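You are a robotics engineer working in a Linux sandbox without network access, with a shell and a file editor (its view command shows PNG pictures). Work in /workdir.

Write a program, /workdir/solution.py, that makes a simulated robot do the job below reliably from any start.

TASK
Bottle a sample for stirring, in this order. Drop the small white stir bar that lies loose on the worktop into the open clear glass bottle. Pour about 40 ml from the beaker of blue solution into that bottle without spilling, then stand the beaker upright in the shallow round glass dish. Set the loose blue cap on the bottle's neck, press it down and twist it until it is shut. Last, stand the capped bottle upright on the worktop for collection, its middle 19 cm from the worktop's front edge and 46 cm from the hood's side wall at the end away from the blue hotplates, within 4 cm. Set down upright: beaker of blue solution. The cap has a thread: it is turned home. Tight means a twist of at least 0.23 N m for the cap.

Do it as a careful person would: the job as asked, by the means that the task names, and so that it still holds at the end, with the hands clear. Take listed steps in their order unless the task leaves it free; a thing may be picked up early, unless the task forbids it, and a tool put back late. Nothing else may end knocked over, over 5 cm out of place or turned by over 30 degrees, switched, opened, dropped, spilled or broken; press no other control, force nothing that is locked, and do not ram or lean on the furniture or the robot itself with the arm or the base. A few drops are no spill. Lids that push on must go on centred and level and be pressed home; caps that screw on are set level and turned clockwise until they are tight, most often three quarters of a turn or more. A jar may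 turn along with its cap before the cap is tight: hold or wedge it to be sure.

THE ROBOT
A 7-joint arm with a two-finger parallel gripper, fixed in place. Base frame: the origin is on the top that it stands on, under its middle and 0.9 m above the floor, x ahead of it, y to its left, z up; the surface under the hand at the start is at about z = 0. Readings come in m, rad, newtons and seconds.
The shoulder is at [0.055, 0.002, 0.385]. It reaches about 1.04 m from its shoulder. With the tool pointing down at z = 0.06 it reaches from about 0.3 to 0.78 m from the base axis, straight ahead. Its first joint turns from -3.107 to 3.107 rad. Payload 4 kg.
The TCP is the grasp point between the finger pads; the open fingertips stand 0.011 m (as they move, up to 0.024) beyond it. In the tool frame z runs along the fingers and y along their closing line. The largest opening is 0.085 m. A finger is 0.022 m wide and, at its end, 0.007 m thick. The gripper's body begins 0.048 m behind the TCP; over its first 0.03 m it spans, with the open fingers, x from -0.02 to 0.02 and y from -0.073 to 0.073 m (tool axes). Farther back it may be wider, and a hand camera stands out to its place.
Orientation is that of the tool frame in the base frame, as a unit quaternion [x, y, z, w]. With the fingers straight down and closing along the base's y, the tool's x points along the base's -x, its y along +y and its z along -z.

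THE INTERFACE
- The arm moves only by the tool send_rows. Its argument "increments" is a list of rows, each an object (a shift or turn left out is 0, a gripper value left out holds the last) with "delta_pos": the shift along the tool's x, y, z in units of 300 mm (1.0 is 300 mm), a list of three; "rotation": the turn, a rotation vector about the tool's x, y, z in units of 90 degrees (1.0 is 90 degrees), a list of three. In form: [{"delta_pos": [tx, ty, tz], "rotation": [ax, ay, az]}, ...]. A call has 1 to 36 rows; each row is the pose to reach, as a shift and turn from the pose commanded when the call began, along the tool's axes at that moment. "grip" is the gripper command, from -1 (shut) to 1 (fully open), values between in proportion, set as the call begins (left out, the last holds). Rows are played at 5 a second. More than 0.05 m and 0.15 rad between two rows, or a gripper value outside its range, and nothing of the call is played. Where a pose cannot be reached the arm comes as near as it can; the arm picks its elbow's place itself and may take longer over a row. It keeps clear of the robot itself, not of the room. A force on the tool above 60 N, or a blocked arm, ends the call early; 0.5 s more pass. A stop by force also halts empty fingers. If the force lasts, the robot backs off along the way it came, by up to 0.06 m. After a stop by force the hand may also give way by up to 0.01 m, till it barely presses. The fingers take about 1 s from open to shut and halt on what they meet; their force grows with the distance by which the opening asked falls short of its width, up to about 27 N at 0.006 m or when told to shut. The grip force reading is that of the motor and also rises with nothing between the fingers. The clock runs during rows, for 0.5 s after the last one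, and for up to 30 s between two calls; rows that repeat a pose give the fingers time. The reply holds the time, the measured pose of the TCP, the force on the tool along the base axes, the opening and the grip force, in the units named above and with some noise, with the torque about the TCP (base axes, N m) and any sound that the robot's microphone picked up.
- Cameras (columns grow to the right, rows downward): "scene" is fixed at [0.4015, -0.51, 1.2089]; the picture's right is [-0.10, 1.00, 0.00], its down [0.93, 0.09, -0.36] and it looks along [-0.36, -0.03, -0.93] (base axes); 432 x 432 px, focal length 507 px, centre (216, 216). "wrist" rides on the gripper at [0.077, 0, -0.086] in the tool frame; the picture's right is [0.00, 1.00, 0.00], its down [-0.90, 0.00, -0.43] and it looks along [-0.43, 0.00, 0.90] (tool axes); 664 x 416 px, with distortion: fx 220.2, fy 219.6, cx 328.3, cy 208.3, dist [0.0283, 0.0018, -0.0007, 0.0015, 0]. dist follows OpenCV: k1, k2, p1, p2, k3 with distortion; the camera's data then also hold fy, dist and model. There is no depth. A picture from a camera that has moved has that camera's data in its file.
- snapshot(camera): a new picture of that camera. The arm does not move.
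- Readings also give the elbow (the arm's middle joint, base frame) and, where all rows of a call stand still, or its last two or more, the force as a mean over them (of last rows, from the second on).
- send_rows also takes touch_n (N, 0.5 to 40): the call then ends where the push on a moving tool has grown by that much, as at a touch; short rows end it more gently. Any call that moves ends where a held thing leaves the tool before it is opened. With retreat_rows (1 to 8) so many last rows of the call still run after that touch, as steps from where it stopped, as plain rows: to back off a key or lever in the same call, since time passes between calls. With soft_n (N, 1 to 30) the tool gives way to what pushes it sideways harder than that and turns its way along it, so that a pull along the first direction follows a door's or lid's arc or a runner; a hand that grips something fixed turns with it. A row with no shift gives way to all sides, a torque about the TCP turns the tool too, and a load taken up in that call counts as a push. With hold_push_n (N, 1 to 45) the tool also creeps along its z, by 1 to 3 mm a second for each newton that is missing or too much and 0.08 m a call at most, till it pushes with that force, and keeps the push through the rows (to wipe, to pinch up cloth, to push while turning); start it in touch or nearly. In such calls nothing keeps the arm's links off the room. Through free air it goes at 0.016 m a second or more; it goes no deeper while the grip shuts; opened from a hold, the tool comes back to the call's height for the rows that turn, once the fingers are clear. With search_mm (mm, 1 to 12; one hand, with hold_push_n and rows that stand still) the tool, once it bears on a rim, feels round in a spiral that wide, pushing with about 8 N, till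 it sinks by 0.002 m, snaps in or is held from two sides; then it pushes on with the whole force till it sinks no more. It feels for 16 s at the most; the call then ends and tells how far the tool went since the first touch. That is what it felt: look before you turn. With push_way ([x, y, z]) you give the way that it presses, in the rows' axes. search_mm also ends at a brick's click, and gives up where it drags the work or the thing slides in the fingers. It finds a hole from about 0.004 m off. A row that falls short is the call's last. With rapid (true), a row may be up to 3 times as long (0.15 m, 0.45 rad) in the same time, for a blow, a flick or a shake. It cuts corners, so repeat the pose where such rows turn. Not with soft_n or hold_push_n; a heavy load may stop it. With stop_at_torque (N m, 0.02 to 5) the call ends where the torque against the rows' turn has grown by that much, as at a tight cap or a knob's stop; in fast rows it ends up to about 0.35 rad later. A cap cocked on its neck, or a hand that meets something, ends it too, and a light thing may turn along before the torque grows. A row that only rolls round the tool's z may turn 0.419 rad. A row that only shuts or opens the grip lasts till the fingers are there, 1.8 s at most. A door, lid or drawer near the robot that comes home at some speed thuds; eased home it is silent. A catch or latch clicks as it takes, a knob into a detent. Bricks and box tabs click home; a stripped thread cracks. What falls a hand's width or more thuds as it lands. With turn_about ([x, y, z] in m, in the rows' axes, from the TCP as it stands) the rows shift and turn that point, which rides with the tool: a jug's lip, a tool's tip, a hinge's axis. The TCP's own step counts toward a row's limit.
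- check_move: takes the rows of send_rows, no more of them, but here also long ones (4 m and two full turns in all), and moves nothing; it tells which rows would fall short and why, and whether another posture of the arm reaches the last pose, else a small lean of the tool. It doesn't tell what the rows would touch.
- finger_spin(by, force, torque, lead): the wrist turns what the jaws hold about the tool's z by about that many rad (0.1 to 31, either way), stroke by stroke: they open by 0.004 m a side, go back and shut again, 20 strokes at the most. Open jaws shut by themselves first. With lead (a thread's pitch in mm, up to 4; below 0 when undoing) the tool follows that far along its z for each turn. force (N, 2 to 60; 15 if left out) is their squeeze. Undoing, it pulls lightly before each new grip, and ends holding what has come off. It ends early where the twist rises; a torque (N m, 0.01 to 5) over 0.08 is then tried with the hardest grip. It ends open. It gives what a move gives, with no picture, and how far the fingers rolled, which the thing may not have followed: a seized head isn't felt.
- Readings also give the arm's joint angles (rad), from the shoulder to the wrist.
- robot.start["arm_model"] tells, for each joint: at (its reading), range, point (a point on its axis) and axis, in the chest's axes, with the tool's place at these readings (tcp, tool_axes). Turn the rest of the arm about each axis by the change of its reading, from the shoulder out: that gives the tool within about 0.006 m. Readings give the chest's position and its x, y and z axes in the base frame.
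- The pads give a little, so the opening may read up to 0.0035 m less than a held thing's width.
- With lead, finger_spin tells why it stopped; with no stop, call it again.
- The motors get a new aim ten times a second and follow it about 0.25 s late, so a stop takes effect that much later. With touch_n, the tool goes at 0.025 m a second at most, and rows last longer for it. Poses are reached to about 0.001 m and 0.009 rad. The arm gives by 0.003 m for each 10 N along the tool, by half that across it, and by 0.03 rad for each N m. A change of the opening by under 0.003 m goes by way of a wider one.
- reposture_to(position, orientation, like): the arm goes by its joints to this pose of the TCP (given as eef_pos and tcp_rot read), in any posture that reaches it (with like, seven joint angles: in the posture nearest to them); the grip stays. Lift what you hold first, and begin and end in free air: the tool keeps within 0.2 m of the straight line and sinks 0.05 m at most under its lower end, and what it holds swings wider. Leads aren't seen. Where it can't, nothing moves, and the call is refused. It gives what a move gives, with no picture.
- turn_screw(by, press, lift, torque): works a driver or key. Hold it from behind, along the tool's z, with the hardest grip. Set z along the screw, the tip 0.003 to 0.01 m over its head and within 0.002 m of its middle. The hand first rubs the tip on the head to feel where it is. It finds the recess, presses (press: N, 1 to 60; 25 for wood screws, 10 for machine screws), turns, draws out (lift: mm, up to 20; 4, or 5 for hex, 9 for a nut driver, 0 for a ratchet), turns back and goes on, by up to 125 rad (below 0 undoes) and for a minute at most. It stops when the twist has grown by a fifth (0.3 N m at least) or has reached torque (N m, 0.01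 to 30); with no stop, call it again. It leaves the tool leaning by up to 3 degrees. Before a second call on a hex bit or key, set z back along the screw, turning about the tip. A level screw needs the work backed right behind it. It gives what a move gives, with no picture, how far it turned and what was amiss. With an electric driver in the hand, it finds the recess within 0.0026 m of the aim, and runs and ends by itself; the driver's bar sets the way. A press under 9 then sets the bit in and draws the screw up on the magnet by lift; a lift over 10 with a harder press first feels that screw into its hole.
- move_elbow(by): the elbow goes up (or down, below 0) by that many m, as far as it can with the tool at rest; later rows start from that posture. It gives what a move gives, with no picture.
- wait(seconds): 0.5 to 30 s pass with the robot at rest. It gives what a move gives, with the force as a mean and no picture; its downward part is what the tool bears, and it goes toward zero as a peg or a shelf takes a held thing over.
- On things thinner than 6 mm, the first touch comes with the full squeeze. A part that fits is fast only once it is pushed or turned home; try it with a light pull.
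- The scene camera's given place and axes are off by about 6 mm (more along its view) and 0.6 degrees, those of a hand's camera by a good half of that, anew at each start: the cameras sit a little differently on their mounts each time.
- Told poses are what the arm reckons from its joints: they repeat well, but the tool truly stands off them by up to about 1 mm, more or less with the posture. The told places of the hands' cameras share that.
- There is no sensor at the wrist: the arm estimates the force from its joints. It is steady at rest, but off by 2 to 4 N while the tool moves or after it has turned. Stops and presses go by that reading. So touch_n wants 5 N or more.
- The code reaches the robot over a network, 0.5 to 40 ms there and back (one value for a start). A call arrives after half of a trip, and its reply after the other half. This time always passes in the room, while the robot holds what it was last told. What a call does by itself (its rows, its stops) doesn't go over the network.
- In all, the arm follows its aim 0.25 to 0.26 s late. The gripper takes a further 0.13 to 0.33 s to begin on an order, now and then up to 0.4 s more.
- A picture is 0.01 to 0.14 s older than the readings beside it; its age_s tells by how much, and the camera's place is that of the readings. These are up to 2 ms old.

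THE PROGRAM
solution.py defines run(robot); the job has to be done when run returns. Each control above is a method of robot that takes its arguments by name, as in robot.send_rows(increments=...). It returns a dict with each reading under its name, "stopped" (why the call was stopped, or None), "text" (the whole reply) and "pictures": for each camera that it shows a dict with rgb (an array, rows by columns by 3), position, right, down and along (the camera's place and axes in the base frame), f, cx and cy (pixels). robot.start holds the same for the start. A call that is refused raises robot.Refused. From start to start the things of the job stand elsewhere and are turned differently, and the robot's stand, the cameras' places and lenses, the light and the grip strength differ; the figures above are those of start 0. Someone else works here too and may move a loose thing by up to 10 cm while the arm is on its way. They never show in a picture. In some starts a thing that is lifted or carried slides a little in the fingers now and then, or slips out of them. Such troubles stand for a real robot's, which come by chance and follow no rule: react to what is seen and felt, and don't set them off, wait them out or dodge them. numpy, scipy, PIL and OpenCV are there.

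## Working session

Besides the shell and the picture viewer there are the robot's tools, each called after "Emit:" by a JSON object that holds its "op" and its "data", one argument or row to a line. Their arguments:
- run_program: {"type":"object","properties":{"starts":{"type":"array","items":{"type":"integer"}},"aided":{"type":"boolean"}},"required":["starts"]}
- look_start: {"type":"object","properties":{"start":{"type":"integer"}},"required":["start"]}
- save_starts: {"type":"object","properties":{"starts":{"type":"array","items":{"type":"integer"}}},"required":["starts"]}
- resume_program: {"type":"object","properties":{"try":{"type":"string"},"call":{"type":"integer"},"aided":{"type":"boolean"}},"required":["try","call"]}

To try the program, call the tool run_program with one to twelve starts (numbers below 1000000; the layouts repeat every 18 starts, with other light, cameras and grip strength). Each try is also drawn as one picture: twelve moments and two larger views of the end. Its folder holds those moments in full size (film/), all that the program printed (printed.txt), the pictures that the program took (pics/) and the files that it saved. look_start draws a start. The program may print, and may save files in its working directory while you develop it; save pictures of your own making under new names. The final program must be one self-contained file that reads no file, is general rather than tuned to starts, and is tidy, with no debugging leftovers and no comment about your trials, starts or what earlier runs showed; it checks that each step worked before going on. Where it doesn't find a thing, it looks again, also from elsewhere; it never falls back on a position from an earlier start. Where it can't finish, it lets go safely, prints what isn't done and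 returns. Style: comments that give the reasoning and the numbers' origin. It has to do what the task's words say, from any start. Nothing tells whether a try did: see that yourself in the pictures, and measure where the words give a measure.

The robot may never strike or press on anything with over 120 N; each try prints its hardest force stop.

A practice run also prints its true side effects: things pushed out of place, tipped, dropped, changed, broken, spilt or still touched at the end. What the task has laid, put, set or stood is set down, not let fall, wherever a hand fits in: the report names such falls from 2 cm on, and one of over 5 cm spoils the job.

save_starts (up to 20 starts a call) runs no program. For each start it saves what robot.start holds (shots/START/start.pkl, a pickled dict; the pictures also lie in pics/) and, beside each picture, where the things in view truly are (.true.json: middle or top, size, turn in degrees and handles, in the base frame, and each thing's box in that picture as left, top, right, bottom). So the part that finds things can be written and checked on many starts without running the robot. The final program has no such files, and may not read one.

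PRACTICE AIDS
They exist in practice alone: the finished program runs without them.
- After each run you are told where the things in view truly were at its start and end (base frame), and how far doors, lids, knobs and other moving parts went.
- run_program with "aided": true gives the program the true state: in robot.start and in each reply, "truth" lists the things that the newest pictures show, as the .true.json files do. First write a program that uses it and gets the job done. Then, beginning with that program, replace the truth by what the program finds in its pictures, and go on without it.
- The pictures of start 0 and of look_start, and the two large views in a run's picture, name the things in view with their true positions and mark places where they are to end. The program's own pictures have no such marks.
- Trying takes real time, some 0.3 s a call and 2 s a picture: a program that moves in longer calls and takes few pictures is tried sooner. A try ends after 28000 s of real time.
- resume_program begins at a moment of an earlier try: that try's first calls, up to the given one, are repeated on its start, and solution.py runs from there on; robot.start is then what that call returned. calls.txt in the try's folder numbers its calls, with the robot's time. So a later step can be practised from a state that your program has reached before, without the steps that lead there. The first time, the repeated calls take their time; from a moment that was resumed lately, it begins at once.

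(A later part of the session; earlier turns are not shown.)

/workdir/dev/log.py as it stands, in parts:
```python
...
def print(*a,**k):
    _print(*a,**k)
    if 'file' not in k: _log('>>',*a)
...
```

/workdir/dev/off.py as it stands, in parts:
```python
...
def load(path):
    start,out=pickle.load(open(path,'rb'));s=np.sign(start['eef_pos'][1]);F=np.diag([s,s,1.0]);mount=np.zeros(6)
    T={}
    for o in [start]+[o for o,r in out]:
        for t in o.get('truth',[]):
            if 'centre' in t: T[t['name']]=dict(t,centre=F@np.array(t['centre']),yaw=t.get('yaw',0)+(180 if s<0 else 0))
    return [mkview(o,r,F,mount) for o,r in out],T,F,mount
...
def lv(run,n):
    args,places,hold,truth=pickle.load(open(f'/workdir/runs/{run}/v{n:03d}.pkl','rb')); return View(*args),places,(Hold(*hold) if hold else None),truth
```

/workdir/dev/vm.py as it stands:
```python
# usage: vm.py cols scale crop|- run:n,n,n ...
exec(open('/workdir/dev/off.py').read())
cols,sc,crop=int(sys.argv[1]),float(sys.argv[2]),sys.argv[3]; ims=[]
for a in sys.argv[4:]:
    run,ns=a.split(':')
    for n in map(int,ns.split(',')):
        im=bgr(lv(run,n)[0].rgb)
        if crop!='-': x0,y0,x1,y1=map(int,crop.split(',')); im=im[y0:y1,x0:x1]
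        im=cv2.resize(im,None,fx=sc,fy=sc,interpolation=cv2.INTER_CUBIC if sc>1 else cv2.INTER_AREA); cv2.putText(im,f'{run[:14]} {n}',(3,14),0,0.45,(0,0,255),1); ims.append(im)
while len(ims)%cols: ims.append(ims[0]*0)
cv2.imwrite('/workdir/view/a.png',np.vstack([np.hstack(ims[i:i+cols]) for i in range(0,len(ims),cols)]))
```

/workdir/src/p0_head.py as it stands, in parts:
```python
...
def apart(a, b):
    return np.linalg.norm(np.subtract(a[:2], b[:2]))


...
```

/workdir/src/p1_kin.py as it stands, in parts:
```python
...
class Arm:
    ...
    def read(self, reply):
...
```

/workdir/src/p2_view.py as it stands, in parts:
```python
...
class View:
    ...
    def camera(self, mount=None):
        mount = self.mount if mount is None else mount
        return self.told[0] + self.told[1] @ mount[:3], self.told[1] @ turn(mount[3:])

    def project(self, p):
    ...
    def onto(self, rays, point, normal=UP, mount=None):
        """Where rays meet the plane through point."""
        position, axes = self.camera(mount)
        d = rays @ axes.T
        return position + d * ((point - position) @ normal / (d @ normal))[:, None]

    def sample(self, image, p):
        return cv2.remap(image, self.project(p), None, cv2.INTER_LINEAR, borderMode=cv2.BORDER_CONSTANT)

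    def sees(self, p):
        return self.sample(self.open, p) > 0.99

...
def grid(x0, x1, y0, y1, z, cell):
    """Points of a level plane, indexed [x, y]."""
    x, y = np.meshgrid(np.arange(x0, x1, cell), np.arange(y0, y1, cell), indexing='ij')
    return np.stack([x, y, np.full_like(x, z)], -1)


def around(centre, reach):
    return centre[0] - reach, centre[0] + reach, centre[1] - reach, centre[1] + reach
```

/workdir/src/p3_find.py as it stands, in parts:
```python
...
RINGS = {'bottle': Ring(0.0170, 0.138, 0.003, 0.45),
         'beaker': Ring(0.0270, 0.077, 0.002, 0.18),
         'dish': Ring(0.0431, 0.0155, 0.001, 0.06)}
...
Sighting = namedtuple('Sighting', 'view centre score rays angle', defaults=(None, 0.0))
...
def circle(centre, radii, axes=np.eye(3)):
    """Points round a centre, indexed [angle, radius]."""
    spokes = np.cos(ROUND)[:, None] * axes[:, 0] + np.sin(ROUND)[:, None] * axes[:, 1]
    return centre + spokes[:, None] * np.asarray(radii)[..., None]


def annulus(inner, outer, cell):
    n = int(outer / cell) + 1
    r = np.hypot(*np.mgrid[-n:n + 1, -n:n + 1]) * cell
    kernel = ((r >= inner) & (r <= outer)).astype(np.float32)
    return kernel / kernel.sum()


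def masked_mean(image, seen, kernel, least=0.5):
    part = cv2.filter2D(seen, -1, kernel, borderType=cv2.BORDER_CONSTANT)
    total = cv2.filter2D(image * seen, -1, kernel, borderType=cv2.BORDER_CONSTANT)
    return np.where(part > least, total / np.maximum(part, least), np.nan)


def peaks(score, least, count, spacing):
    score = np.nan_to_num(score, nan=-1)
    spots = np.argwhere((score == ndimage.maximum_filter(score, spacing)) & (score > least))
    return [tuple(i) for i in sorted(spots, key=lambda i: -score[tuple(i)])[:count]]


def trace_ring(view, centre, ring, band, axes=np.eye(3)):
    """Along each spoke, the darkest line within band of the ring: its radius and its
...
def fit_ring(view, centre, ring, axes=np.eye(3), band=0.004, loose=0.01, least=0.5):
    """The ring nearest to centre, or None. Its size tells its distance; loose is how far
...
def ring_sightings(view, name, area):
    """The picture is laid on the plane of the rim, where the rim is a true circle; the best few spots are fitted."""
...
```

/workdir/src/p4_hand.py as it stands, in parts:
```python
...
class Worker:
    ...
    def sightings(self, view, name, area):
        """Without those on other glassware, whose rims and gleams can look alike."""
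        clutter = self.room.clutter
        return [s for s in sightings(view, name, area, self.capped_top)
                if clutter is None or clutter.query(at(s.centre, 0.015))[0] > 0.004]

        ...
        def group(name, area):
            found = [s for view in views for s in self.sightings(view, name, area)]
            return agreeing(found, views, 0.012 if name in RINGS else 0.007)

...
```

View /workdir/view/a.png

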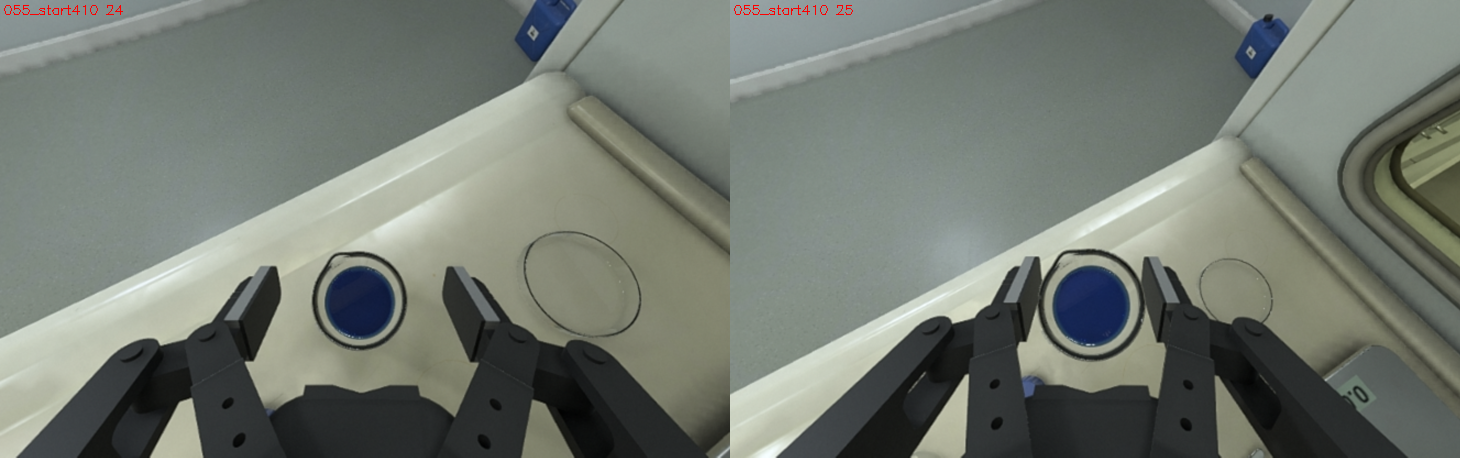

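```bash
cd /workdir && grep -n ">>\|LOOK\|FOUND" runs/055_start404/log.txt | cut -c1-170 | sed -n 13,34p; python3 dev/vm.py 3 0.75 - 055_start404:18,19,20,21,22,23; cat dev/off.py
```

```text
38:FOUND {'beaker': [-0.0454, 0.7147], 'dish': [0.0577, 0.8251], 'bottle': [0.0315, 0.5092], 'cap': [0.0101, 0.619], 'bar': [-0.0005, 0.2876]} {'beaker': 256, 'bar': -52}
39:>> Next: drop the stir bar into the bottle.
48:LOOK 13
51:LOOK 14
65:LOOK 15
76:LOOK 16
78:LOOK 17
81:>> Next: pour 40 ml into the bottle.
92:LOOK 18
95:LOOK 19
121:LOOK 20
123:LOOK 21
125:LOOK 22
126:>> Trouble: the beaker is not where it was.
132:LOOK 23
134:LOOK 24
136:LOOK 25
138:LOOK 26
140:LOOK 27
142:LOOK 28
144:LOOK 29
146:LOOK 30
import sys,pickle,glob,time,json,os,types
import numpy as np, cv2
np.set_printoptions(precision=4,suppress=True,linewidth=160)
src=''.join(open(f).read() for f in sorted(glob.glob('/workdir/src/p*.py')))
exec(compile(src,'solution_all','exec'))
def mkview(o,rep,F,mount):
    tool=(F@np.array(rep['eef_pos']),F@Rotation.from_quat(rep['tcp_rot']).as_matrix())
    return View(o['pictures']['wrist'],F,mount,tool,rep['finger_gap'])
def load(path):
    start,out=pickle.load(open(path,'rb'));s=np.sign(start['eef_pos'][1]);F=np.diag([s,s,1.0]);mount=np.zeros(6)
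    T={}
    for o in [start]+[o for o,r in out]:
        for t in o.get('truth',[]):
            if 'centre' in t: T[t['name']]=dict(t,centre=F@np.array(t['centre']),yaw=t.get('yaw',0)+(180 if s<0 else 0))
    return [mkview(o,r,F,mount) for o,r in out],T,F,mount
def bgr(x): return np.clip(x[...,::-1]-8,0,255).astype(np.uint8)
def lv(run,n):
    args,places,hold,truth=pickle.load(open(f'/workdir/runs/{run}/v{n:03d}.pkl','rb')); return View(*args),places,(Hold(*hold) if hold else None),truth
```

View /workdir/view/a.png

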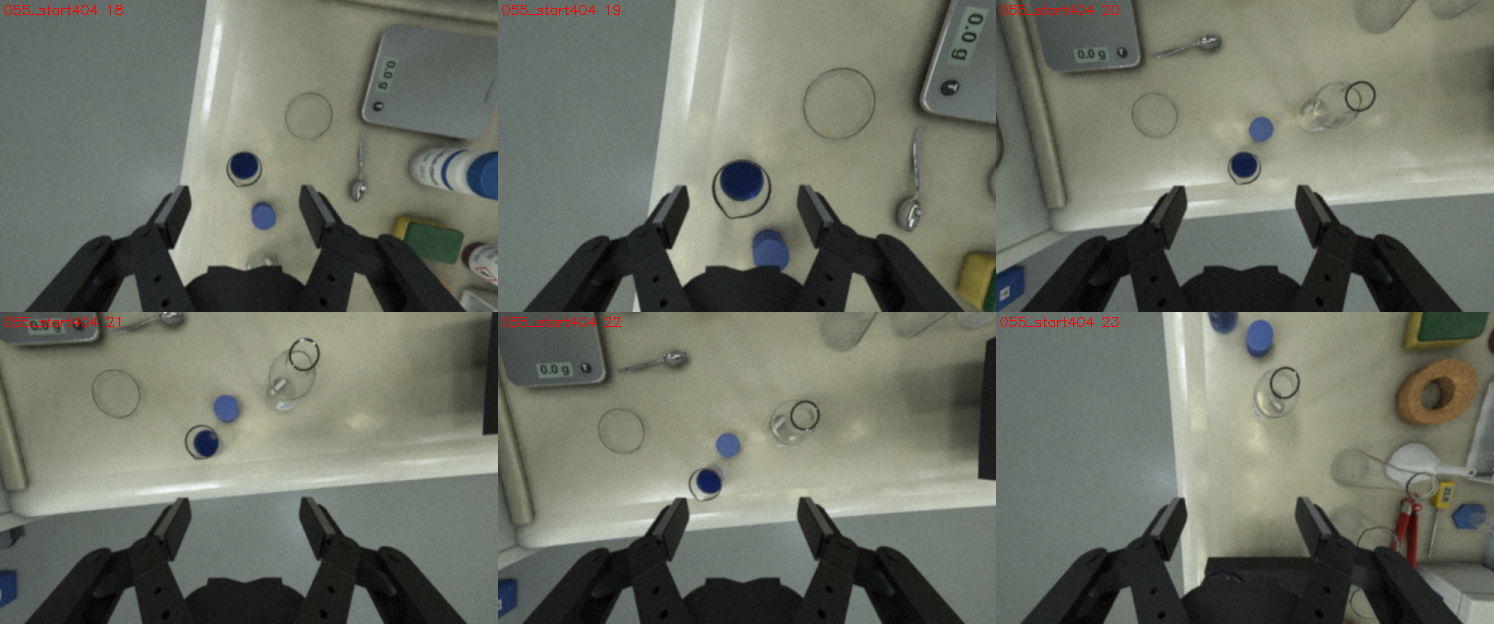

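```bash
cd /workdir && grep -n "FOUND" runs/055_start404/log.txt | sed 's/.*mount/mount/' ; cat > /tmp/t.py <<'E'
exec(open('/workdir/dev/off.py').read())
for n in (18,19,20,21,22):
    v,places,hold,_=lv('055_start404',n)
    p=places['beaker']; ring=RINGS['beaker']
    print(n,p,[(s.centre,round(s.score,2)) for s in ring_sightings(v,'beaker',around(p,0.17))])
    s=fit_ring(v,p,ring); print('   direct',s and (s.centre,round(s.score,2)))
    cell=0.0015
    plane = grid(*around(p,0.17), ring.top, cell)
    seen = v.sees(plane).astype(np.float32)
    lines = cv2.morphologyEx(v.sample(v.grey, plane), cv2.MORPH_BLACKHAT, np.ones((5, 5), np.uint8))
    lines = np.minimum(lines / (1.5 * ring.contrast), 1)
    on, inner, outer = (masked_mean(lines, seen, annulus(r - 0.0015, r + 0.0015, cell)) for r in ring.radius + np.array([0, -0.006, 0.006]))
    sc=on-(inner+outer)/2
    print('   peaks',[(plane[s][:2],round(sc[s],2)) for s in peaks(sc,0.12,6,9)])
E
python3 /tmp/t.py
```

```text
mount [1.4, -1.8, -8.3, -0.7, 2.5, 7.2] goal [0.021 0.602 0.   ]
mount [1.3, -1.9, -8.9, -1.4, 2.9, 7.3] goal [0.021 0.602 0.   ]
18 [-0.0454  0.7147  0.077 ] [(array([-0.0456,  0.7157,  0.077 ]), np.float64(0.57))]
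   direct (array([-0.0455,  0.7149,  0.072 ]), np.float64(0.56))
   peaks [(array([-0.0459,  0.7157]), np.float32(0.47)), (array([0.0831, 0.8687]), np.float32(0.17)), (array([0.0831, 0.8492]), np.float32(0.16)), (array([-0.0009,  0.6902]), np.float32(0.16)), (array([0.0441, 0.8117]), np.float32(0.15)), (array([0.0951, 0.8057]), np.float32(0.14))]
19 [-0.0456  0.7157  0.077 ] [(array([-0.0457,  0.7157,  0.077 ]), np.float64(0.62))]
   direct (array([-0.0456,  0.715 ,  0.0743]), np.float64(0.62))
   peaks [(array([0.1129, 0.8352]), np.float32(0.56)), (array([-0.0461,  0.7152]), np.float32(0.54)), (array([0.1219, 0.7842]), np.float32(0.34)), (array([0.1129, 0.8472]), np.float32(0.26)), (array([-0.0266,  0.6672]), np.float32(0.19)), (array([0.0634, 0.8682]), np.float32(0.19))]
20 [-0.054   0.6602  0.077 ] []
   direct (array([-0.0541,  0.6596,  0.0724]), np.float64(0.36))
   peaks [(array([-0.053 ,  0.6597]), np.float32(0.46))]
21 [-0.054   0.6602  0.077 ] [(array([-0.0541,  0.6594,  0.077 ]), np.float64(0.58))]
   direct (array([-0.0536,  0.6608,  0.0715]), np.float64(0.58))
   peaks [(array([-0.0545,  0.6597]), np.float32(0.51)), (array([0.079 , 0.8202]), np.float32(0.23)), (array([0.0415, 0.4917]), np.float32(0.16)), (array([0.0175, 0.5052]), np.float32(0.15)), (array([0.088 , 0.8067]), np.float32(0.15)), (array([0.094 , 0.5202]), np.float32(0.14))]
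22 [-0.054   0.6602  0.077 ] []
   direct None
   peaks [(array([-0.0545,  0.6597]), np.float32(0.41)), (array([0.004 , 0.5142]), np.float32(0.16)), (array([-0.0755,  0.7062]), np.float32(0.16)), (array([-0.053 ,  0.7107]), np.float32(0.14)), (array([0.016 , 0.5247]), np.float32(0.13)), (array([0.025 , 0.5112]), np.float32(0.13))]
```

```bash
cd /workdir && nproc && cat > /tmp/t.py <<'E'
exec(open('/workdir/dev/off.py').read())
from multiprocessing import Pool
old_fit=fit_ring
def new_fit(view, centre, ring, axes=np.eye(3), band=0.004, loose=0.01, least=0.5):
    guess, normal = centre, axes[:, 2]
    pixel = np.linalg.norm(centre - view.camera()[0]) / view.matrix[0, 0]
    noise = max(0.0004, 0.45 * pixel)
    for reach in (band, 0.002):
        radii, contrast = trace_ring(view, centre, ring, reach, axes)
        seen, good = np.isfinite(contrast), np.nan_to_num(contrast) > 0.4 * ring.contrast
        if ring is RINGS['beaker']:
            blue = view.sample(view.blue, circle(centre, [ring.radius - 0.003], axes))[:, 0] > 0.3
            if (seen & ~blue).mean() >= 0.45:
                seen &= ~blue; good &= ~blue; least = 0.45
        if seen.mean() < least or good.sum() < 0.5 * seen.sum():
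            return None
        rays = view.rays(view.project(circle(centre, radii[:, None], axes)[good, 0]))
        def misfit(c):
            off = np.linalg.norm(view.onto(rays, c, normal) - c, axis=1) - ring.radius
            return np.r_[off / noise, 3 * (c - guess) @ normal / loose]
        fit = optimize.least_squares(misfit, centre, loss='cauchy', x_scale=0.001, max_nfev=15)
        centre, inside = fit.x, np.abs(fit.fun[:-1]) < 2
    strength = min(1.0, np.median(contrast[seen]) / ring.contrast)
    return Sighting(view, centre, inside.sum() / seen.sum() * strength ** 2, rays[inside])
def new2(view, centre, ring, axes=np.eye(3), band=0.004, loose=0.01, least=0.5):
    guess, normal = centre, axes[:, 2]
    pixel = np.linalg.norm(centre - view.camera()[0]) / view.matrix[0, 0]
    noise = max(0.0004, 0.45 * pixel)
    for reach in (band, 0.002):
        radii, contrast = trace_ring(view, centre, ring, reach, axes)
        seen, good = np.isfinite(contrast), np.nan_to_num(contrast) > 0.4 * ring.contrast
        drowned = seen & ~good & (view.sample(view.blue, circle(centre, [ring.radius - 0.003], axes))[:, 0] > 0.3)
        telling = seen & ~drowned
        if seen.mean() < least or good.sum() < 0.5 * max(telling.sum(), 0.7*seen.sum()):
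            return None
        rays = view.rays(view.project(circle(centre, radii[:, None], axes)[good, 0]))
        def misfit(c):
            off = np.linalg.norm(view.onto(rays, c, normal) - c, axis=1) - ring.radius
            return np.r_[off / noise, 3 * (c - guess) @ normal / loose]
        fit = optimize.least_squares(misfit, centre, loss='cauchy', x_scale=0.001, max_nfev=15)
        centre, inside = fit.x, np.abs(fit.fun[:-1]) < 2
    strength = min(1.0, np.median(contrast[telling]) / ring.contrast)
    return Sighting(view, centre, inside.sum() / max(telling.sum(), 0.7*seen.sum()) * strength ** 2, rays[inside])
def job(f):
    global fit_ring
    run,n=f.split('/')[-2],int(f[-7:-4])
    v,places,hold,_=lv(run,n)
    if 'beaker' not in places: return None
    p=places['beaker']
    if apart(p,v.camera()[0])>0.3 or v.sees(circle(p,[0.03])).mean()<0.8: return None
    out=[]
    for fit_ring in (old_fit,new_fit,new2):
        S=sightings(v,'beaker',around(p,0.15),0.143)
        near=[s for s in S if apart(s.centre,p)<0.008]
        b=max(near,key=lambda s:s.score,default=None)
        out+=[b.score if b else 0, apart(b.centre,p) if b else np.nan, len(S)-len(near), max([s.score for s in S if apart(s.centre,p)>=0.008],default=0)]
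    return (run,n,apart(p,v.camera()[0]),*out)
F=sorted(glob.glob('runs/05[2-5]_*/v*.pkl')+glob.glob('runs/048_*/v*.pkl'))
with Pool(4) as P: R=[r for r in P.map(job,F,20) if r]
A=np.array([r[2:] for r in R]); pickle.dump(R,open('/tmp/R.pkl','wb'))
for lo,hi in ((0,0.12),(0.12,0.2),(0.2,0.3)):
    a=A[(A[:,0]>=lo)&(A[:,0]<hi)]
    for k,nm in enumerate(('old','new','new2')):
        b=a[:,1+4*k:5+4*k]
        print(lo,nm,len(a),'found %.3f'%(b[:,0]>0).mean(),'p10 %.2f med %.2f'%tuple(np.percentile(b[:,0],[10,50])),'err mm',np.round(1000*np.nanpercentile(b[:,1],[50,90,99]),2),'false',int(b[:,2].sum()),'strong false',int((b[:,3]>0.75).sum()))
E
time python3 /tmp/t.py
```

```text
2
0 old 143 found 0.986 p10 0.59 med 0.91 err mm [0.7  1.73 3.35] false 3 strong false 0
0 new 143 found 1.000 p10 0.86 med 0.93 err mm [0.73 1.77 3.26] false 0 strong false 0
0 new2 143 found 1.000 p10 0.82 med 0.92 err mm [0.72 1.72 3.34] false 3 strong false 0
0.12 old 62 found 0.984 p10 0.61 med 0.68 err mm [1.73 3.07 3.96] false 1 strong false 0
0.12 new 62 found 0.984 p10 0.86 med 0.91 err mm [1.71 3.43 4.  ] false 1 strong false 0
0.12 new2 62 found 0.984 p10 0.83 med 0.91 err mm [1.73 3.07 3.96] false 7 strong false 0
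0.2 old 200 found 0.940 p10 0.69 med 0.92 err mm [3.48 5.2  6.13] false 0 strong false 0
0.2 new 200 found 0.945 p10 0.86 med 0.93 err mm [3.51 5.18 6.13] false 0 strong false 0
0.2 new2 200 found 0.945 p10 0.85 med 0.92 err mm [3.48 5.18 6.13] false 0 strong false 0
real	1m25.422s
user	2m36.366s
sys	0m6.929s
```

```bash
cd /workdir && python3 - <<'E'
import glob,re,collections
c=collections.Counter(); hs=[]
for f in glob.glob('runs/04[4-9]_*/log.txt')+glob.glob('runs/05*/log.txt'):
    L=open(f).read().split('\n')
    for i,l in enumerate(L):
        if l.startswith('CALL feel_down'):
            j=i+1
            while j<len(L) and not L[j].startswith('END feel_down'): j+=1
            if j>=len(L): continue
            n=sum('stopped' in x for x in L[i+1:j])
            c[(l[15:],n)]+=1
            h=float(L[j].split()[2])
            if l[15:].startswith('[6') and h>0.005: hs.append((f[5:17],i,n,round(h,4)))
for k in sorted(c): print(k,c[k])
print(hs)
E
```

```text
('[10]', 0) 121
('[6, 0.012]', 1) 64
('[6, 0.012]', 2) 20
('[8, 0.008]', 1) 103
[('048_start217', 253, 2, 0.0173), ('048_start213', 170, 2, 0.0165), ('048_start342', 301, 2, 0.0154), ('048_start325', 251, 2, 0.0157), ('048_start216', 258, 2, 0.016), ('055_start401', 203, 2, 0.0147), ('055_start410', 155, 2, 0.0425), ('055_start403', 235, 2, 0.0163), ('055_start406', 187, 2, 0.0157), ('055_start402', 183, 2, 0.0159), ('055_start404', 268, 2, 0.0161)]
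```

```bash
cd /workdir && python3 - <<'E'
import glob,re,numpy as np
for f,i in [('048_start217',253),('048_start213',170),('048_start342',301),('048_start325',251),('048_start216',258),('055_start403',235),('055_start406',187),('055_start402',183),('055_start404',268)]:
    L=open(f'runs/{f}/log.txt').read().split('\n')
    j=i
    while not L[j].startswith('CALL release'): j+=1
    P=[(np.array(eval(re.search(r'\[.*?\]',l).group())),float(re.search(r'az(-?\d+)',l).group(1)),'stopped' in l) for l in L[i:j] if l.startswith('  ')]
    d=(P[-1][0]-P[0][0])*1000; a=np.radians(P[0][1])
    print(f,'stops',sum(p[2] for p in P),'az',P[0][1],'d',np.round(d,1),'tool',np.round([d[0]*np.cos(a)+d[1]*np.sin(a),-d[0]*np.sin(a)+d[1]*np.cos(a)],1))
E
```

```text
048_start217 stops 11 az 60.0 d [ -1.7  -1.1 -15.4] tool [-1.8  0.9]
048_start213 stops 10 az 60.0 d [  0.   -1.4 -15.4] tool [-1.2 -0.7]
048_start342 stops 27 az 0.0 d [  11.3  122.9 -135.8] tool [ 11.3 122.9]
048_start325 stops 10 az 60.0 d [ -0.8  -0.4 -15.6] tool [-0.7  0.5]
048_start216 stops 20 az -0.0 d [ -2.2  -0.5 -15.5] tool [-2.2 -0.5]
055_start403 stops 18 az 60.0 d [  1.5  -1.7 -15.4] tool [-0.7 -2.1]
055_start406 stops 7 az 0.0 d [ -1.    0.4 -15.5] tool [-1.   0.4]
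055_start402 stops 12 az -0.0 d [ -0.6   0.6 -15.4] tool [-0.6  0.6]
055_start404 stops 15 az 60.0 d [ -1.6  -0.7 -15.4] tool [-1.4  1. ]
```

```bash
cd /workdir && ls runs/055_start403 | head -8; ls shots | tr '\n' ' '; ls shots/$(ls shots | tail -1) shots/$(ls shots | tail -1)/pics; grep -l "HELD" runs/*/log.txt | wc -l; python3 -c "
import json,glob
f=sorted(glob.glob('shots/*/pics/*scene.true.json')+glob.glob('shots/*/*scene.true.json'))[-1]; d=json.load(open(f)); print(f); print(str(d)[:700])"
```

```text
calls.txt
film
film.png
log.txt
pics
printed.txt
solution.py
v001.pkl
0 1 10 100 101 102 103 104 105 106 108 109 11 110 111 113 114 115 117 118 12 13 14 15 16 17 18 19 20 21 215 225 23 230 24 25 27 28 29 3 30 300 301 302 303 304 305 306 307 308 309 310 311 312 313 314 315 316 317 318 319 32 321 323 324 325 326 327 328 329 33 330 331 332 333 334 335 336 338 339 340 341 342 343 344 346 347 348 349 35 350 351 352 353 354 355 356 357 359 36 360 361 362 364 365 367 368 369 37 370 371 372 373 374 375 376 377 378 379 38 4 41 42 43 44 45 46 47 48 49 5 50 51 52 54 55 56 57 58 59 6 60 61 62 63 64 65 66 68 69 7 70 71 72 73 74 75 76 77 78 79 8 80 81 82 83 84 85 86 87 88 89 9 90 91 92 94 95 96 97 98 99 shots/99:
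pics
start.pkl

shots/99/pics:
000_scene.json
000_scene.png
000_scene.true.json
000_wrist.json
000_wrist.png
000_wrist.true.json
39
shots/99/pics/000_scene.true.json
{'time_s': 0.0, 'things': [{'name': 'long stir bar', 'centre': [-0.042, 0.43, 0.005], 'size': [0.033, 0.01, 0.01], 'yaw': 139.0, 'tilt': 0, 'foot_top_z': [0.0, 0.01], 'box': [258, 231, 262, 241]}, {'name': 'sample bottle', 'centre': [0.004, 0.521, 0.068], 'size': [0.07, 0.07, 0.136], 'yaw': -77.0, 'tilt': 0, 'foot_top_z': [0.0, 0.136], 'box': [216, 211, 241, 255]}, {'name': 'beaker of blue solution', 'centre': [0.101, 0.506, 0.038], 'size': [0.059, 0.057, 0.076], 'yaw': -7.0, 'tilt': 0, 'foot_top_z': [0.0, 0.076], 'box': [199, 201, 218, 231]}, {'name': 'glass dish', 'centre': [0.038, 0.781, 0.007], 'size': [0.088, 0.088, 0.014], 'yaw': 53.0, 'tilt': 0, 'foot_top_z': [0.0, 0.014], 'box': [135
```

Emit:
{"op": "save_starts", "data": {
  "starts": [401,402,403,404,405,406,407,408,409,410,411,213,216,217]
}}

```text
shots/401: start.pkl, pics/000_scene.true.json, pics/000_wrist.true.json
shots/402: start.pkl, pics/000_scene.true.json, pics/000_wrist.true.json
shots/403: start.pkl, pics/000_scene.true.json, pics/000_wrist.true.json
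shots/404: start.pkl, pics/000_scene.true.json, pics/000_wrist.true.json
shots/405: start.pkl, pics/000_scene.true.json, pics/000_wrist.true.json
shots/406: start.pkl, pics/000_scene.true.json, pics/000_wrist.true.json
shots/407: start.pkl, pics/000_scene.true.json, pics/000_wrist.true.json
shots/408: start.pkl, pics/000_scene.true.json, pics/000_wrist.true.json
shots/409: start.pkl, pics/000_scene.true.json, pics/000_wrist.true.json
shots/410: start.pkl, pics/000_scene.true.json, pics/000_wrist.true.json
shots/411: start.pkl, pics/000_scene.true.json, pics/000_wrist.true.json
shots/213: start.pkl, pics/000_scene.true.json, pics/000_wrist.true.json
shots/216: start.pkl, pics/000_scene.true.json, pics/000_wrist.true.json
shots/217: start.pkl, pics/000_scene.true.json, pics/000_wrist.true.json
```

```bash
cd /workdir && cat > /tmp/t.py <<'E'
import glob,re,numpy as np,json,os
rows=[]
for f in sorted(glob.glob('runs/0[345]*/log.txt')):
    run=f.split('/')[1]; s=run.split('start')[1]
    if not s.isdigit() or not os.path.exists(f'shots/{s}'): continue
    T={t['name']:t for g in glob.glob(f'shots/{s}/pics/*.true.json') for t in json.load(open(g))['things']}
    if 'cap' not in T or 'sample bottle' not in T: continue
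    sg=np.sign(T['cap']['centre'][1]); cap=sg*np.array(T['cap']['centre'][:2]); bot=sg*np.array(T['sample bottle']['centre'][:2])
    L=open(f).read().split('\n')
    I=[i for i,l in enumerate(L) if 'set the cap on the bottle' in l]
    if not I: continue
    def P(l): return np.array(eval(re.search(r'\[.*?\]',l).group())),np.radians(float(re.search(r'az(-?\d+)',l).group(1))),float(re.search(r' l(-?\d+)',l).group(1))
    try:
        i=I[0]
        while not L[i].startswith('END feel_down'): i+=1
        g,a,lean=P(L[i+1])
        while not L[i].startswith('CALL feel_down [6'): i+=1
        p,b,_=P(L[i+1])
    except Exception: continue
    if abs(lean)>2 or p[2]<0.13: continue
    def tf(d,a): return 1000*np.array([d[0]*np.cos(a)+d[1]*np.sin(a),-d[0]*np.sin(a)+d[1]*np.cos(a)])
    e1,e2=tf(g[:2]-cap,a),tf(p[:2]-bot,b)
    if max(abs(e1).max(),abs(e2).max())>5: continue
    rows.append([int(run[:3]),*e1,*e2,p[2]>0.156])
    if int(run[:3])>=48: print(run,'grasp',e1.round(1),'set',e2.round(1),'net x %.1f'%(e2[0]-e1[0]),'az %.0f %.0f'%(np.degrees(a),np.degrees(b)),'CAUGHT'*int(p[2]>0.156))
R=np.array(rows)
for nm,m in (('all',R[:,0]>0),('>=48',R[:,0]>=48),('caught',R[:,5]>0),('free',R[:,5]==0)):
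    print(nm,m.sum(),R[m,1:].mean(0).round(2),R[m,1:].std(0).round(2))
E
python3 /tmp/t.py
```

```text
048_start342 grasp [-0.4 -1.3] set [ 0.3 -1. ] net x 0.7 az 0 0 CAUGHT
055_start401 grasp [-0.5 -1. ] set [ 0.4 -1. ] net x 0.9 az 0 -0 CAUGHT
all 4 [-0.38 -0.35  0.01 -0.3   0.75] [0.08 0.81 0.41 1.16 0.43]
>=48 2 [-0.45 -1.15  0.35 -1.    1.  ] [0.05 0.15 0.05 0.   0.  ]
caught 3 [-0.4  -0.59  0.02 -0.1   1.  ] [0.08 0.8  0.47 1.28 0.  ]
free 1 [-0.3  0.4  0.  -0.9  0. ] [0. 0. 0. 0. 0.]
```

```bash
cd /workdir && python3 - <<'E'
import json,glob
for s in (402,403):
    print([(t['name'],t['centre']) for g in glob.glob(f'shots/{s}/pics/*.true.json') for t in json.load(open(g))['things']])
E
grep -n "set the cap" -A48 runs/055_start403/log.txt | cut -c1-130 | grep -v CALL | head -50
```

```text
207:>> Next: set the cap on the bottle.
210-END plan cost 0.0000 0.3s
211-  252.2 [0.0089, 0.6698, 0.2158] az60 l0 gap 0.0851 ff 0.0 F [0.8, -2.3, -0.5] Tz 0.07 q [1.365, 1.271, -1.232, 0.719, 1.126, 
212-  253.5 [0.0088, 0.6698, 0.2156] az60 l0 gap 0.0664 ff 0.1 F [1.0, -2.2, 0.1] Tz -0.03 q [1.367, 1.271, -1.23, 0.717, 1.126, 1
214-LOOK 36
215-END undisturbed True 0.3s
216-  256.1 [0.0097, 0.6694, 0.086] az60 l0 gap 0.0664 ff 0.0 F [-0.1, -2.8, -0.2] Tz 0.09 q [1.337, 1.426, -1.155, 0.826, 1.182, 
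217-LOOK 37
219-END sight ([0.0104, 0.6703, 0.027], np.float64(1.0)) 0.0s
220-END approach  0.8s
222-  259.5 [0.0096, 0.6695, 0.0261] az60 l0 gap 0.0664 ff 0.1 F [-0.3, -1.3, -0.6] Tz 0.07 q [1.344, 1.515, -1.133, 0.813, 1.223,
223-END feel_down 0.00010000000000000286 0.0s
224-  261.5 [0.0097, 0.6695, 0.0262] az60 l0 gap 0.0468 ff 39.8 F [-0.7, -1.2, -0.4] Tz 0.01 q [1.344, 1.515, -1.133, 0.813, 1.223
225-  264.2 [0.0085, 0.6695, 0.2152] az60 l0 gap 0.0468 ff 40.2 F [0.2, -0.1, -1.0] Tz -0.03 q [1.368, 1.264, -1.206, 0.717, 1.103
228-END plan cost 0.0000 0.0s
229-  266.4 [0.0119, 0.5303, 0.2156] az60 l0 gap 0.0468 ff 40.7 F [0.4, 0.2, -0.5] Tz 0.02 q [1.082, 1.114, -1.3, 1.442, 1.077, 1.
231-LOOK 38
232-END undisturbed True 0.3s
233-END bring  0.3s
234-  267.9 [0.0302, 0.5622, 0.2156] az60 l0 gap 0.0468 ff 40.3 F [1.9, 1.1, -0.2] Tz 0.04 q [1.1, 1.14, -1.276, 1.314, 1.079, 1.4
235-  269.2 [0.0304, 0.5621, 0.1712] az60 l0 gap 0.0468 ff 40.0 F [0.6, 0.4, 0.9] Tz -0.08 q [1.1, 1.199, -1.241, 1.354, 1.131, 1.
237-  271.4 [0.0309, 0.5625, 0.1623] az60 l0 gap 0.0468 ff 39.9 F [-0.1, 0.7, -0.2] Tz 0.04 stopped in row 8: the force on the too
238-  272.3 [0.0331, 0.5627, 0.1655] az60 l0 gap 0.0468 ff 39.7 F [-2.4, -0.5, -1.4] Tz 0.07 q [1.096, 1.203, -1.229, 1.358, 1.131
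239-  273.8 [0.0321, 0.5623, 0.1623] az60 l0 gap 0.0468 ff 40.8 F [1.7, 0.0, 1.5] Tz 0.1 stopped in row 5: the force on the tool c
240-END feel_down 0.01630000000000001 0.0s
241-  275.0 [0.0338, 0.5636, 0.1683] az60 l-0 gap 0.0468 ff 40.5 F [1.9, 0.4, 1.0] Tz -0.26 q [1.096, 1.201, -1.227, 1.342, 1.115,
242-  276.9 [0.0336, 0.5639, 0.1623] az60 l-0 gap 0.0468 ff 40.1 F [-1.5, 0.7, -0.7] Tz 0.24 stopped in row 7: the force on the to
243-  278.0 [0.0339, 0.5642, 0.1681] az60 l0 gap 0.0468 ff 39.6 F [-0.1, -0.2, -2.1] Tz 0.06 q [1.094, 1.192, -1.22, 1.356, 1.117,
244-  279.8 [0.0333, 0.5642, 0.1625] az60 l0 gap 0.0468 ff 40.5 F [0.5, -0.7, 0.1] Tz 0.12 stopped in row 6: the force on the tool
245-  280.9 [0.0343, 0.5622, 0.1685] az60 l0 gap 0.0468 ff 39.9 F [-1.0, 0.9, 0.3] Tz 0.29 q [1.1, 1.187, -1.21, 1.353, 1.107, 1.3
246-  282.7 [0.0343, 0.5625, 0.1623] az60 l0 gap 0.0468 ff 40.3 F [0.4, -1.9, 1.9] Tz 0.06 stopped in row 6: the force on the tool
247-  283.8 [0.0342, 0.5636, 0.1684] az60 l-0 gap 0.0468 ff 40.5 F [0.1, 0.0, 1.1] Tz -0.25 q [1.094, 1.189, -1.208, 1.347, 1.096,
248-  285.8 [0.0341, 0.5642, 0.1623] az60 l-0 gap 0.0468 ff 40.0 F [0.0, -0.5, -1.2] Tz 0.14 stopped in row 7: the force on the to
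249-  286.9 [0.0325, 0.563, 0.1684] az60 l0 gap 0.0468 ff 40.7 F [1.3, -0.5, -1.7] Tz 0.07 q [1.101, 1.18, -1.197, 1.356, 1.096, 1
250-  288.7 [0.032, 0.5629, 0.1623] az60 l0 gap 0.0468 ff 40.2 F [-1.2, -0.9, 0.5] Tz -0.03 stopped in row 6: the force on the too
251-  289.8 [0.0354, 0.5634, 0.1684] az60 l0 gap 0.0468 ff 39.9 F [-0.7, 0.9, 0.5] Tz -0.04 q [1.098, 1.178, -1.192, 1.356, 1.091,
252-  291.7 [0.035, 0.5629, 0.1621] az60 l0 gap 0.0468 ff 40.7 F [-0.8, -0.4, 0.3] Tz 0.02 stopped in row 7: the force on the tool
253-  292.8 [0.0328, 0.565, 0.1682] az60 l-0 gap 0.0468 ff 40.0 F [-0.2, -2.4, -1.3] Tz -0.01 q [1.114, 1.175, -1.178, 1.339, 1.08
254-  294.6 [0.0332, 0.5651, 0.1623] az60 l-0 gap 0.0468 ff 40.1 F [-0.1, 1.0, 1.7] Tz 0.33 stopped in row 6: the force on the too
255-  295.8 [0.0326, 0.562, 0.1684] az60 l0 gap 0.0468 ff 40.0 F [0.2, 0.5, 1.4] Tz 0.13 q [1.107, 1.168, -1.175, 1.36, 1.077, 1.3Traceback (most recent call last):
  File "<stdin>", line 3, in <module>
KeyError: 'centre'
```

```bash
cd /workdir && python3 /tmp/t.py
```

```text
048_start342 grasp [-0.4 -1.3] set [ 0.3 -1. ] net x 0.7 az 0 0 CAUGHT
055_start401 grasp [-0.5 -1. ] set [ 0.4 -1. ] net x 0.9 az 0 -0 CAUGHT
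all 4 [-0.38 -0.35  0.01 -0.3   0.75] [0.08 0.81 0.41 1.16 0.43]
>=48 2 [-0.45 -1.15  0.35 -1.    1.  ] [0.05 0.15 0.05 0.   0.  ]
caught 3 [-0.4  -0.59  0.02 -0.1   1.  ] [0.08 0.8  0.47 1.28 0.  ]
free 1 [-0.3  0.4  0.  -0.9  0. ] [0. 0. 0. 0. 0.]
```

```bash
cd /workdir && python3 - <<'E'
import json,glob
for s in (402,403,404):
    print([(t['name'],t.get('centre')) for g in glob.glob(f'shots/{s}/pics/*.true.json') for t in json.load(open(g))['things']])
E
```

```text
[('long stir bar', [-0.037, 0.408, 0.005]), ('sample bottle', [0.031, 0.496, 0.068]), ('beaker of blue solution', [0.058, 0.72, 0.038]), ('glass dish', [-0.041, 0.772, 0.007]), ('hood worktop front', None), ('conical flask', [0.21, 0.38, 0.073]), ('small funnel', [0.33, 0.38, 0.048]), ('bottle cap', [0.45, 0.615, 0.127]), ('test tube', [0.458, 0.468, 0.079]), ('test tube', [0.454, 0.499, 0.079]), ('test tube', [0.458, 0.408, 0.079]), ('test tube', [0.454, 0.529, 0.079]), ('lab beaker', [0.21, 0.26, 0.048]), ('cork ring', [0.335, 0.52, 0.015]), ('test tube', [0.49, 0.438, 0.079]), ('test tube', [0.49, 0.499, 0.079]), ('long stir bar', [-0.037, 0.408, 0.005]), ('sample bottle', [0.031, 0.496, 0.068]), ('beaker of blue solution', [0.058, 0.72, 0.038]), ('glass dish', [-0.041, 0.772, 0.007]), ('hood worktop front', None), ('conical flask', [0.21, 0.38, 0.073]), ('small funnel', [0.33, 0.38, 0.048]), ('bottle cap', [0.45, 0.615, 0.127]), ('test tube', [0.458, 0.468, 0.079]), ('test tube', [0.454, 0.499, 0.079]), ('test tube', [0.458, 0.408, 0.079]), ('test tube', [0.454, 0.529, 0.079]), ('lab beaker', [0.21, 0.26, 0.048]), ('cork ring', [0.335, 0.52, 0.015]), ('test tube', [0.49, 0.438, 0.079]), ('test tube', [0.49, 0.499, 0.079])]
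[('long stir bar', [-0.101, 0.559, 0.005]), ('sample bottle', [0.032, 0.562, 0.068]), ('beaker of blue solution', [0.002, 0.781, 0.038]), ('glass dish', [-0.047, 0.899, 0.007]), ('hood worktop front', None), ('long stir bar', [-0.101, 0.559, 0.005]), ('sample bottle', [0.032, 0.562, 0.068]), ('beaker of blue solution', [0.002, 0.781, 0.038]), ('glass dish', [-0.047, 0.899, 0.007]), ('hood worktop front', None)]
[('long stir bar', [0.0, 0.289, 0.005]), ('sample bottle', [0.031, 0.51, 0.068]), ('beaker of blue solution', [-0.046, 0.715, 0.038]), ('glass dish', [0.057, 0.827, 0.007]), ('hood worktop front', None), ('measuring cylinder', [0.47, 0.27, 0.125]), ('test tube', [0.458, 0.408, 0.079]), ('test tube', [0.488, 0.378, 0.079]), ('test tube', [0.458, 0.468, 0.079]), ('small funnel', [0.33, 0.38, 0.048]), ('conical flask', [0.21, 0.38, 0.073]), ('test tube', [0.49, 0.438, 0.079]), ('lab beaker', [0.21, 0.26, 0.048]), ('test tube', [0.454, 0.499, 0.079]), ('digital probe thermometer', [0.402, 0.261, 0.007]), ('test tube', [0.49, 0.499, 0.079]), ('long stir bar', [0.0, 0.289, 0.005]), ('sample bottle', [0.031, 0.51, 0.068]), ('beaker of blue solution', [-0.046, 0.715, 0.038]), ('glass dish', [0.057, 0.827, 0.007]), ('hood worktop front', None), ('measuring cylinder', [0.47, 0.27, 0.125]), ('test tube', [0.458, 0.408, 0.079]), ('test tube', [0.488, 0.378, 0.079]), ('test tube', [0.458, 0.468, 0.079]), ('small funnel', [0.33, 0.38, 0.048]), ('conical flask', [0.21, 0.38, 0.073]), ('test tube', [0.49, 0.438, 0.079]), ('lab beaker', [0.21, 0.26, 0.048]), ('test tube', [0.454, 0.499, 0.079]), ('digital probe thermometer', [0.402, 0.261, 0.007]), ('test tube', [0.49, 0.499, 0.079])]
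```

```bash
cd /workdir && cat > /tmp/t.py <<'E'
import glob,re,numpy as np,json,os
rows=[]
def P(l): return np.array(eval(re.search(r'\[.*?\]',l).group())),np.radians(float(re.search(r'az(-?\d+)',l).group(1))),float(re.search(r' l(-?\d+)',l).group(1))
def tf(d,a): return 1000*np.array([d[0]*np.cos(a)+d[1]*np.sin(a),-d[0]*np.sin(a)+d[1]*np.cos(a)])
for f in sorted(glob.glob('runs/0[345]*/log.txt')):
    run=f.split('/')[1]; s=run.split('start')[1]
    if not s.isdigit() or not os.path.exists(f'shots/{s}'): continue
    T={t['name']:t for g in glob.glob(f'shots/{s}/pics/*.true.json') for t in json.load(open(g))['things']}
    if 'sample bottle' not in T: continue
    bot=np.array(T['sample bottle']['centre'][:2]); bot*=np.sign(bot[1])
    L=open(f).read().split('\n')
    I=[i for i,l in enumerate(L) if 'set the cap on the bottle' in l]
    if not I: continue
    try:
        i=I[0]
        while not L[i].startswith('END feel_down'):
            if L[i].startswith('END sight (['): cap=np.array(eval(re.search(r'\[.*?\]',L[i]).group()))[:2]
            i+=1
        g,a,lean=P(L[i+1])
        while not L[i].startswith('CALL feel_down [6'): i+=1
        pre=P(L[i-1])[0]; p,b,_=P(L[i+1])
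        while not L[i].startswith('CALL release'): i+=1
        q=P(L[i+1])[0]
    except Exception: continue
    if abs(lean)>2 or p[2]<0.13: continue
    e1,e0,e2,e3=tf(g[:2]-cap,a),tf(pre[:2]-bot,b),tf(p[:2]-bot,b),tf(q[:2]-bot,b)
    if max(abs(e1).max(),abs(e2).max(),abs(e3).max())>6: continue
    rows.append([int(run[:3]),*e1,*e0,*e2,*e3,p[2]>0.156])
    if int(run[:3])>=48: print(run,'lag',e1.round(1),'pre',e0.round(1),'set',e2.round(1),'end',e3.round(1),'az %.0f %.0f'%(np.degrees(a),np.degrees(b)),'CAUGHT'*int(p[2]>0.156))
R=np.array(rows)
for nm,m in (('all',R[:,0]>0),('>=48',R[:,0]>=48),('caught',R[:,-1]>0),('free',R[:,-1]==0)):
    print(nm,m.sum(),R[m,1:].mean(0).round(2),R[m,1:].std(0).round(2))
E
python3 /tmp/t.py
```

```text
048_start213 lag [-1.6 -0.2] pre [-0.1  0.8] set [0.1 1.1] end [-1.1  0.3] az 60 60 CAUGHT
048_start216 lag [-0.7 -0.5] pre [ 0.2 -0.9] set [ 0.5 -0.6] end [-1.7 -1.1] az -0 -0 CAUGHT
048_start217 lag [-1.  -1.2] pre [ 0.9 -0.9] set [ 1.  -0.6] end [-0.8  0.4] az 60 60 CAUGHT
048_start303 lag [-1.2 -0.3] pre [-0.9  0.2] set [-0.6  0.5] end [-0.6  0.5] az 60 60 
048_start325 lag [-1.   0.1] pre [ 0.3 -0.1] set [0.9 0.3] end [-0.  -0.1] az 60 60 CAUGHT
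048_start352 lag [-0.4 -0.5] pre [1.4 0.4] set [0.9 0.6] end [1.  0.6] az -0 -0 
055_start401 lag [-0.5 -0.6] pre [ 0.5 -1.8] set [ 0.4 -1. ] end [0.3 0.1] az 0 -0 CAUGHT
055_start402 lag [-0.3 -1. ] pre [ 1.  -1.2] set [ 1.1 -0.4] end [-0.2 -0.3] az -0 -0 CAUGHT
055_start403 lag [-1.   0.2] pre [-0.7  1.4] set [-0.1  1.2] end [-0.7 -1.1] az 60 60 CAUGHT
055_start404 lag [-1.1  0.3] pre [-0.3 -1.5] set [-0.2 -1.3] end [-1.7  0. ] az 60 60 CAUGHT
055_start406 lag [-0.6 -0.6] pre [ 0.5 -1. ] set [ 0.7 -0.3] end [-0.3  0.1] az 0 0 CAUGHT
055_start407 lag [-0.7  0.3] pre [-1.3  0.3] set [-1.4  1.2] end [-1.5  0.8] az 60 60 
055_start408 lag [-0.8  0.2] pre [-1.5  0.2] set [-0.4  0.6] end [-0.4  0.6] az 60 60 
055_start409 lag [-0.4  0.2] pre [-0.4  0.5] set [-0.5  0.4] end [-0.5  0.4] az 60 60 
055_start410 lag [ 0.3 -0.4] pre [1.6 0.4] set [1.7 0.1] end [1.7 0.1] az 0 0 
055_start411 lag [-0.4  0.1] pre [-0.1 -0.5] set [-0.2 -0.3] end [-0.2 -0.3] az 60 60 
all 30 [-0.5  -0.34  0.11 -0.39  0.38 -0.13 -0.22 -0.06  0.57] [0.52 0.63 0.86 0.9  0.84 0.86 0.87 0.5  0.5 ]
>=48 16 [-0.72 -0.24  0.06 -0.23  0.24  0.09 -0.42  0.05  0.56] [0.44 0.46 0.88 0.88 0.77 0.73 0.88 0.52 0.5 ]
caught 17 [-0.72 -0.45  0.23 -0.63  0.54 -0.28 -0.52 -0.14  1.  ] [0.42 0.69 0.72 1.06 0.72 1.   0.66 0.46 0.  ]
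free 13 [-0.22 -0.21 -0.06 -0.07  0.18  0.06  0.18  0.04  0.  ] [0.5  0.5  0.99 0.46 0.93 0.59 0.95 0.53 0.  ]
```

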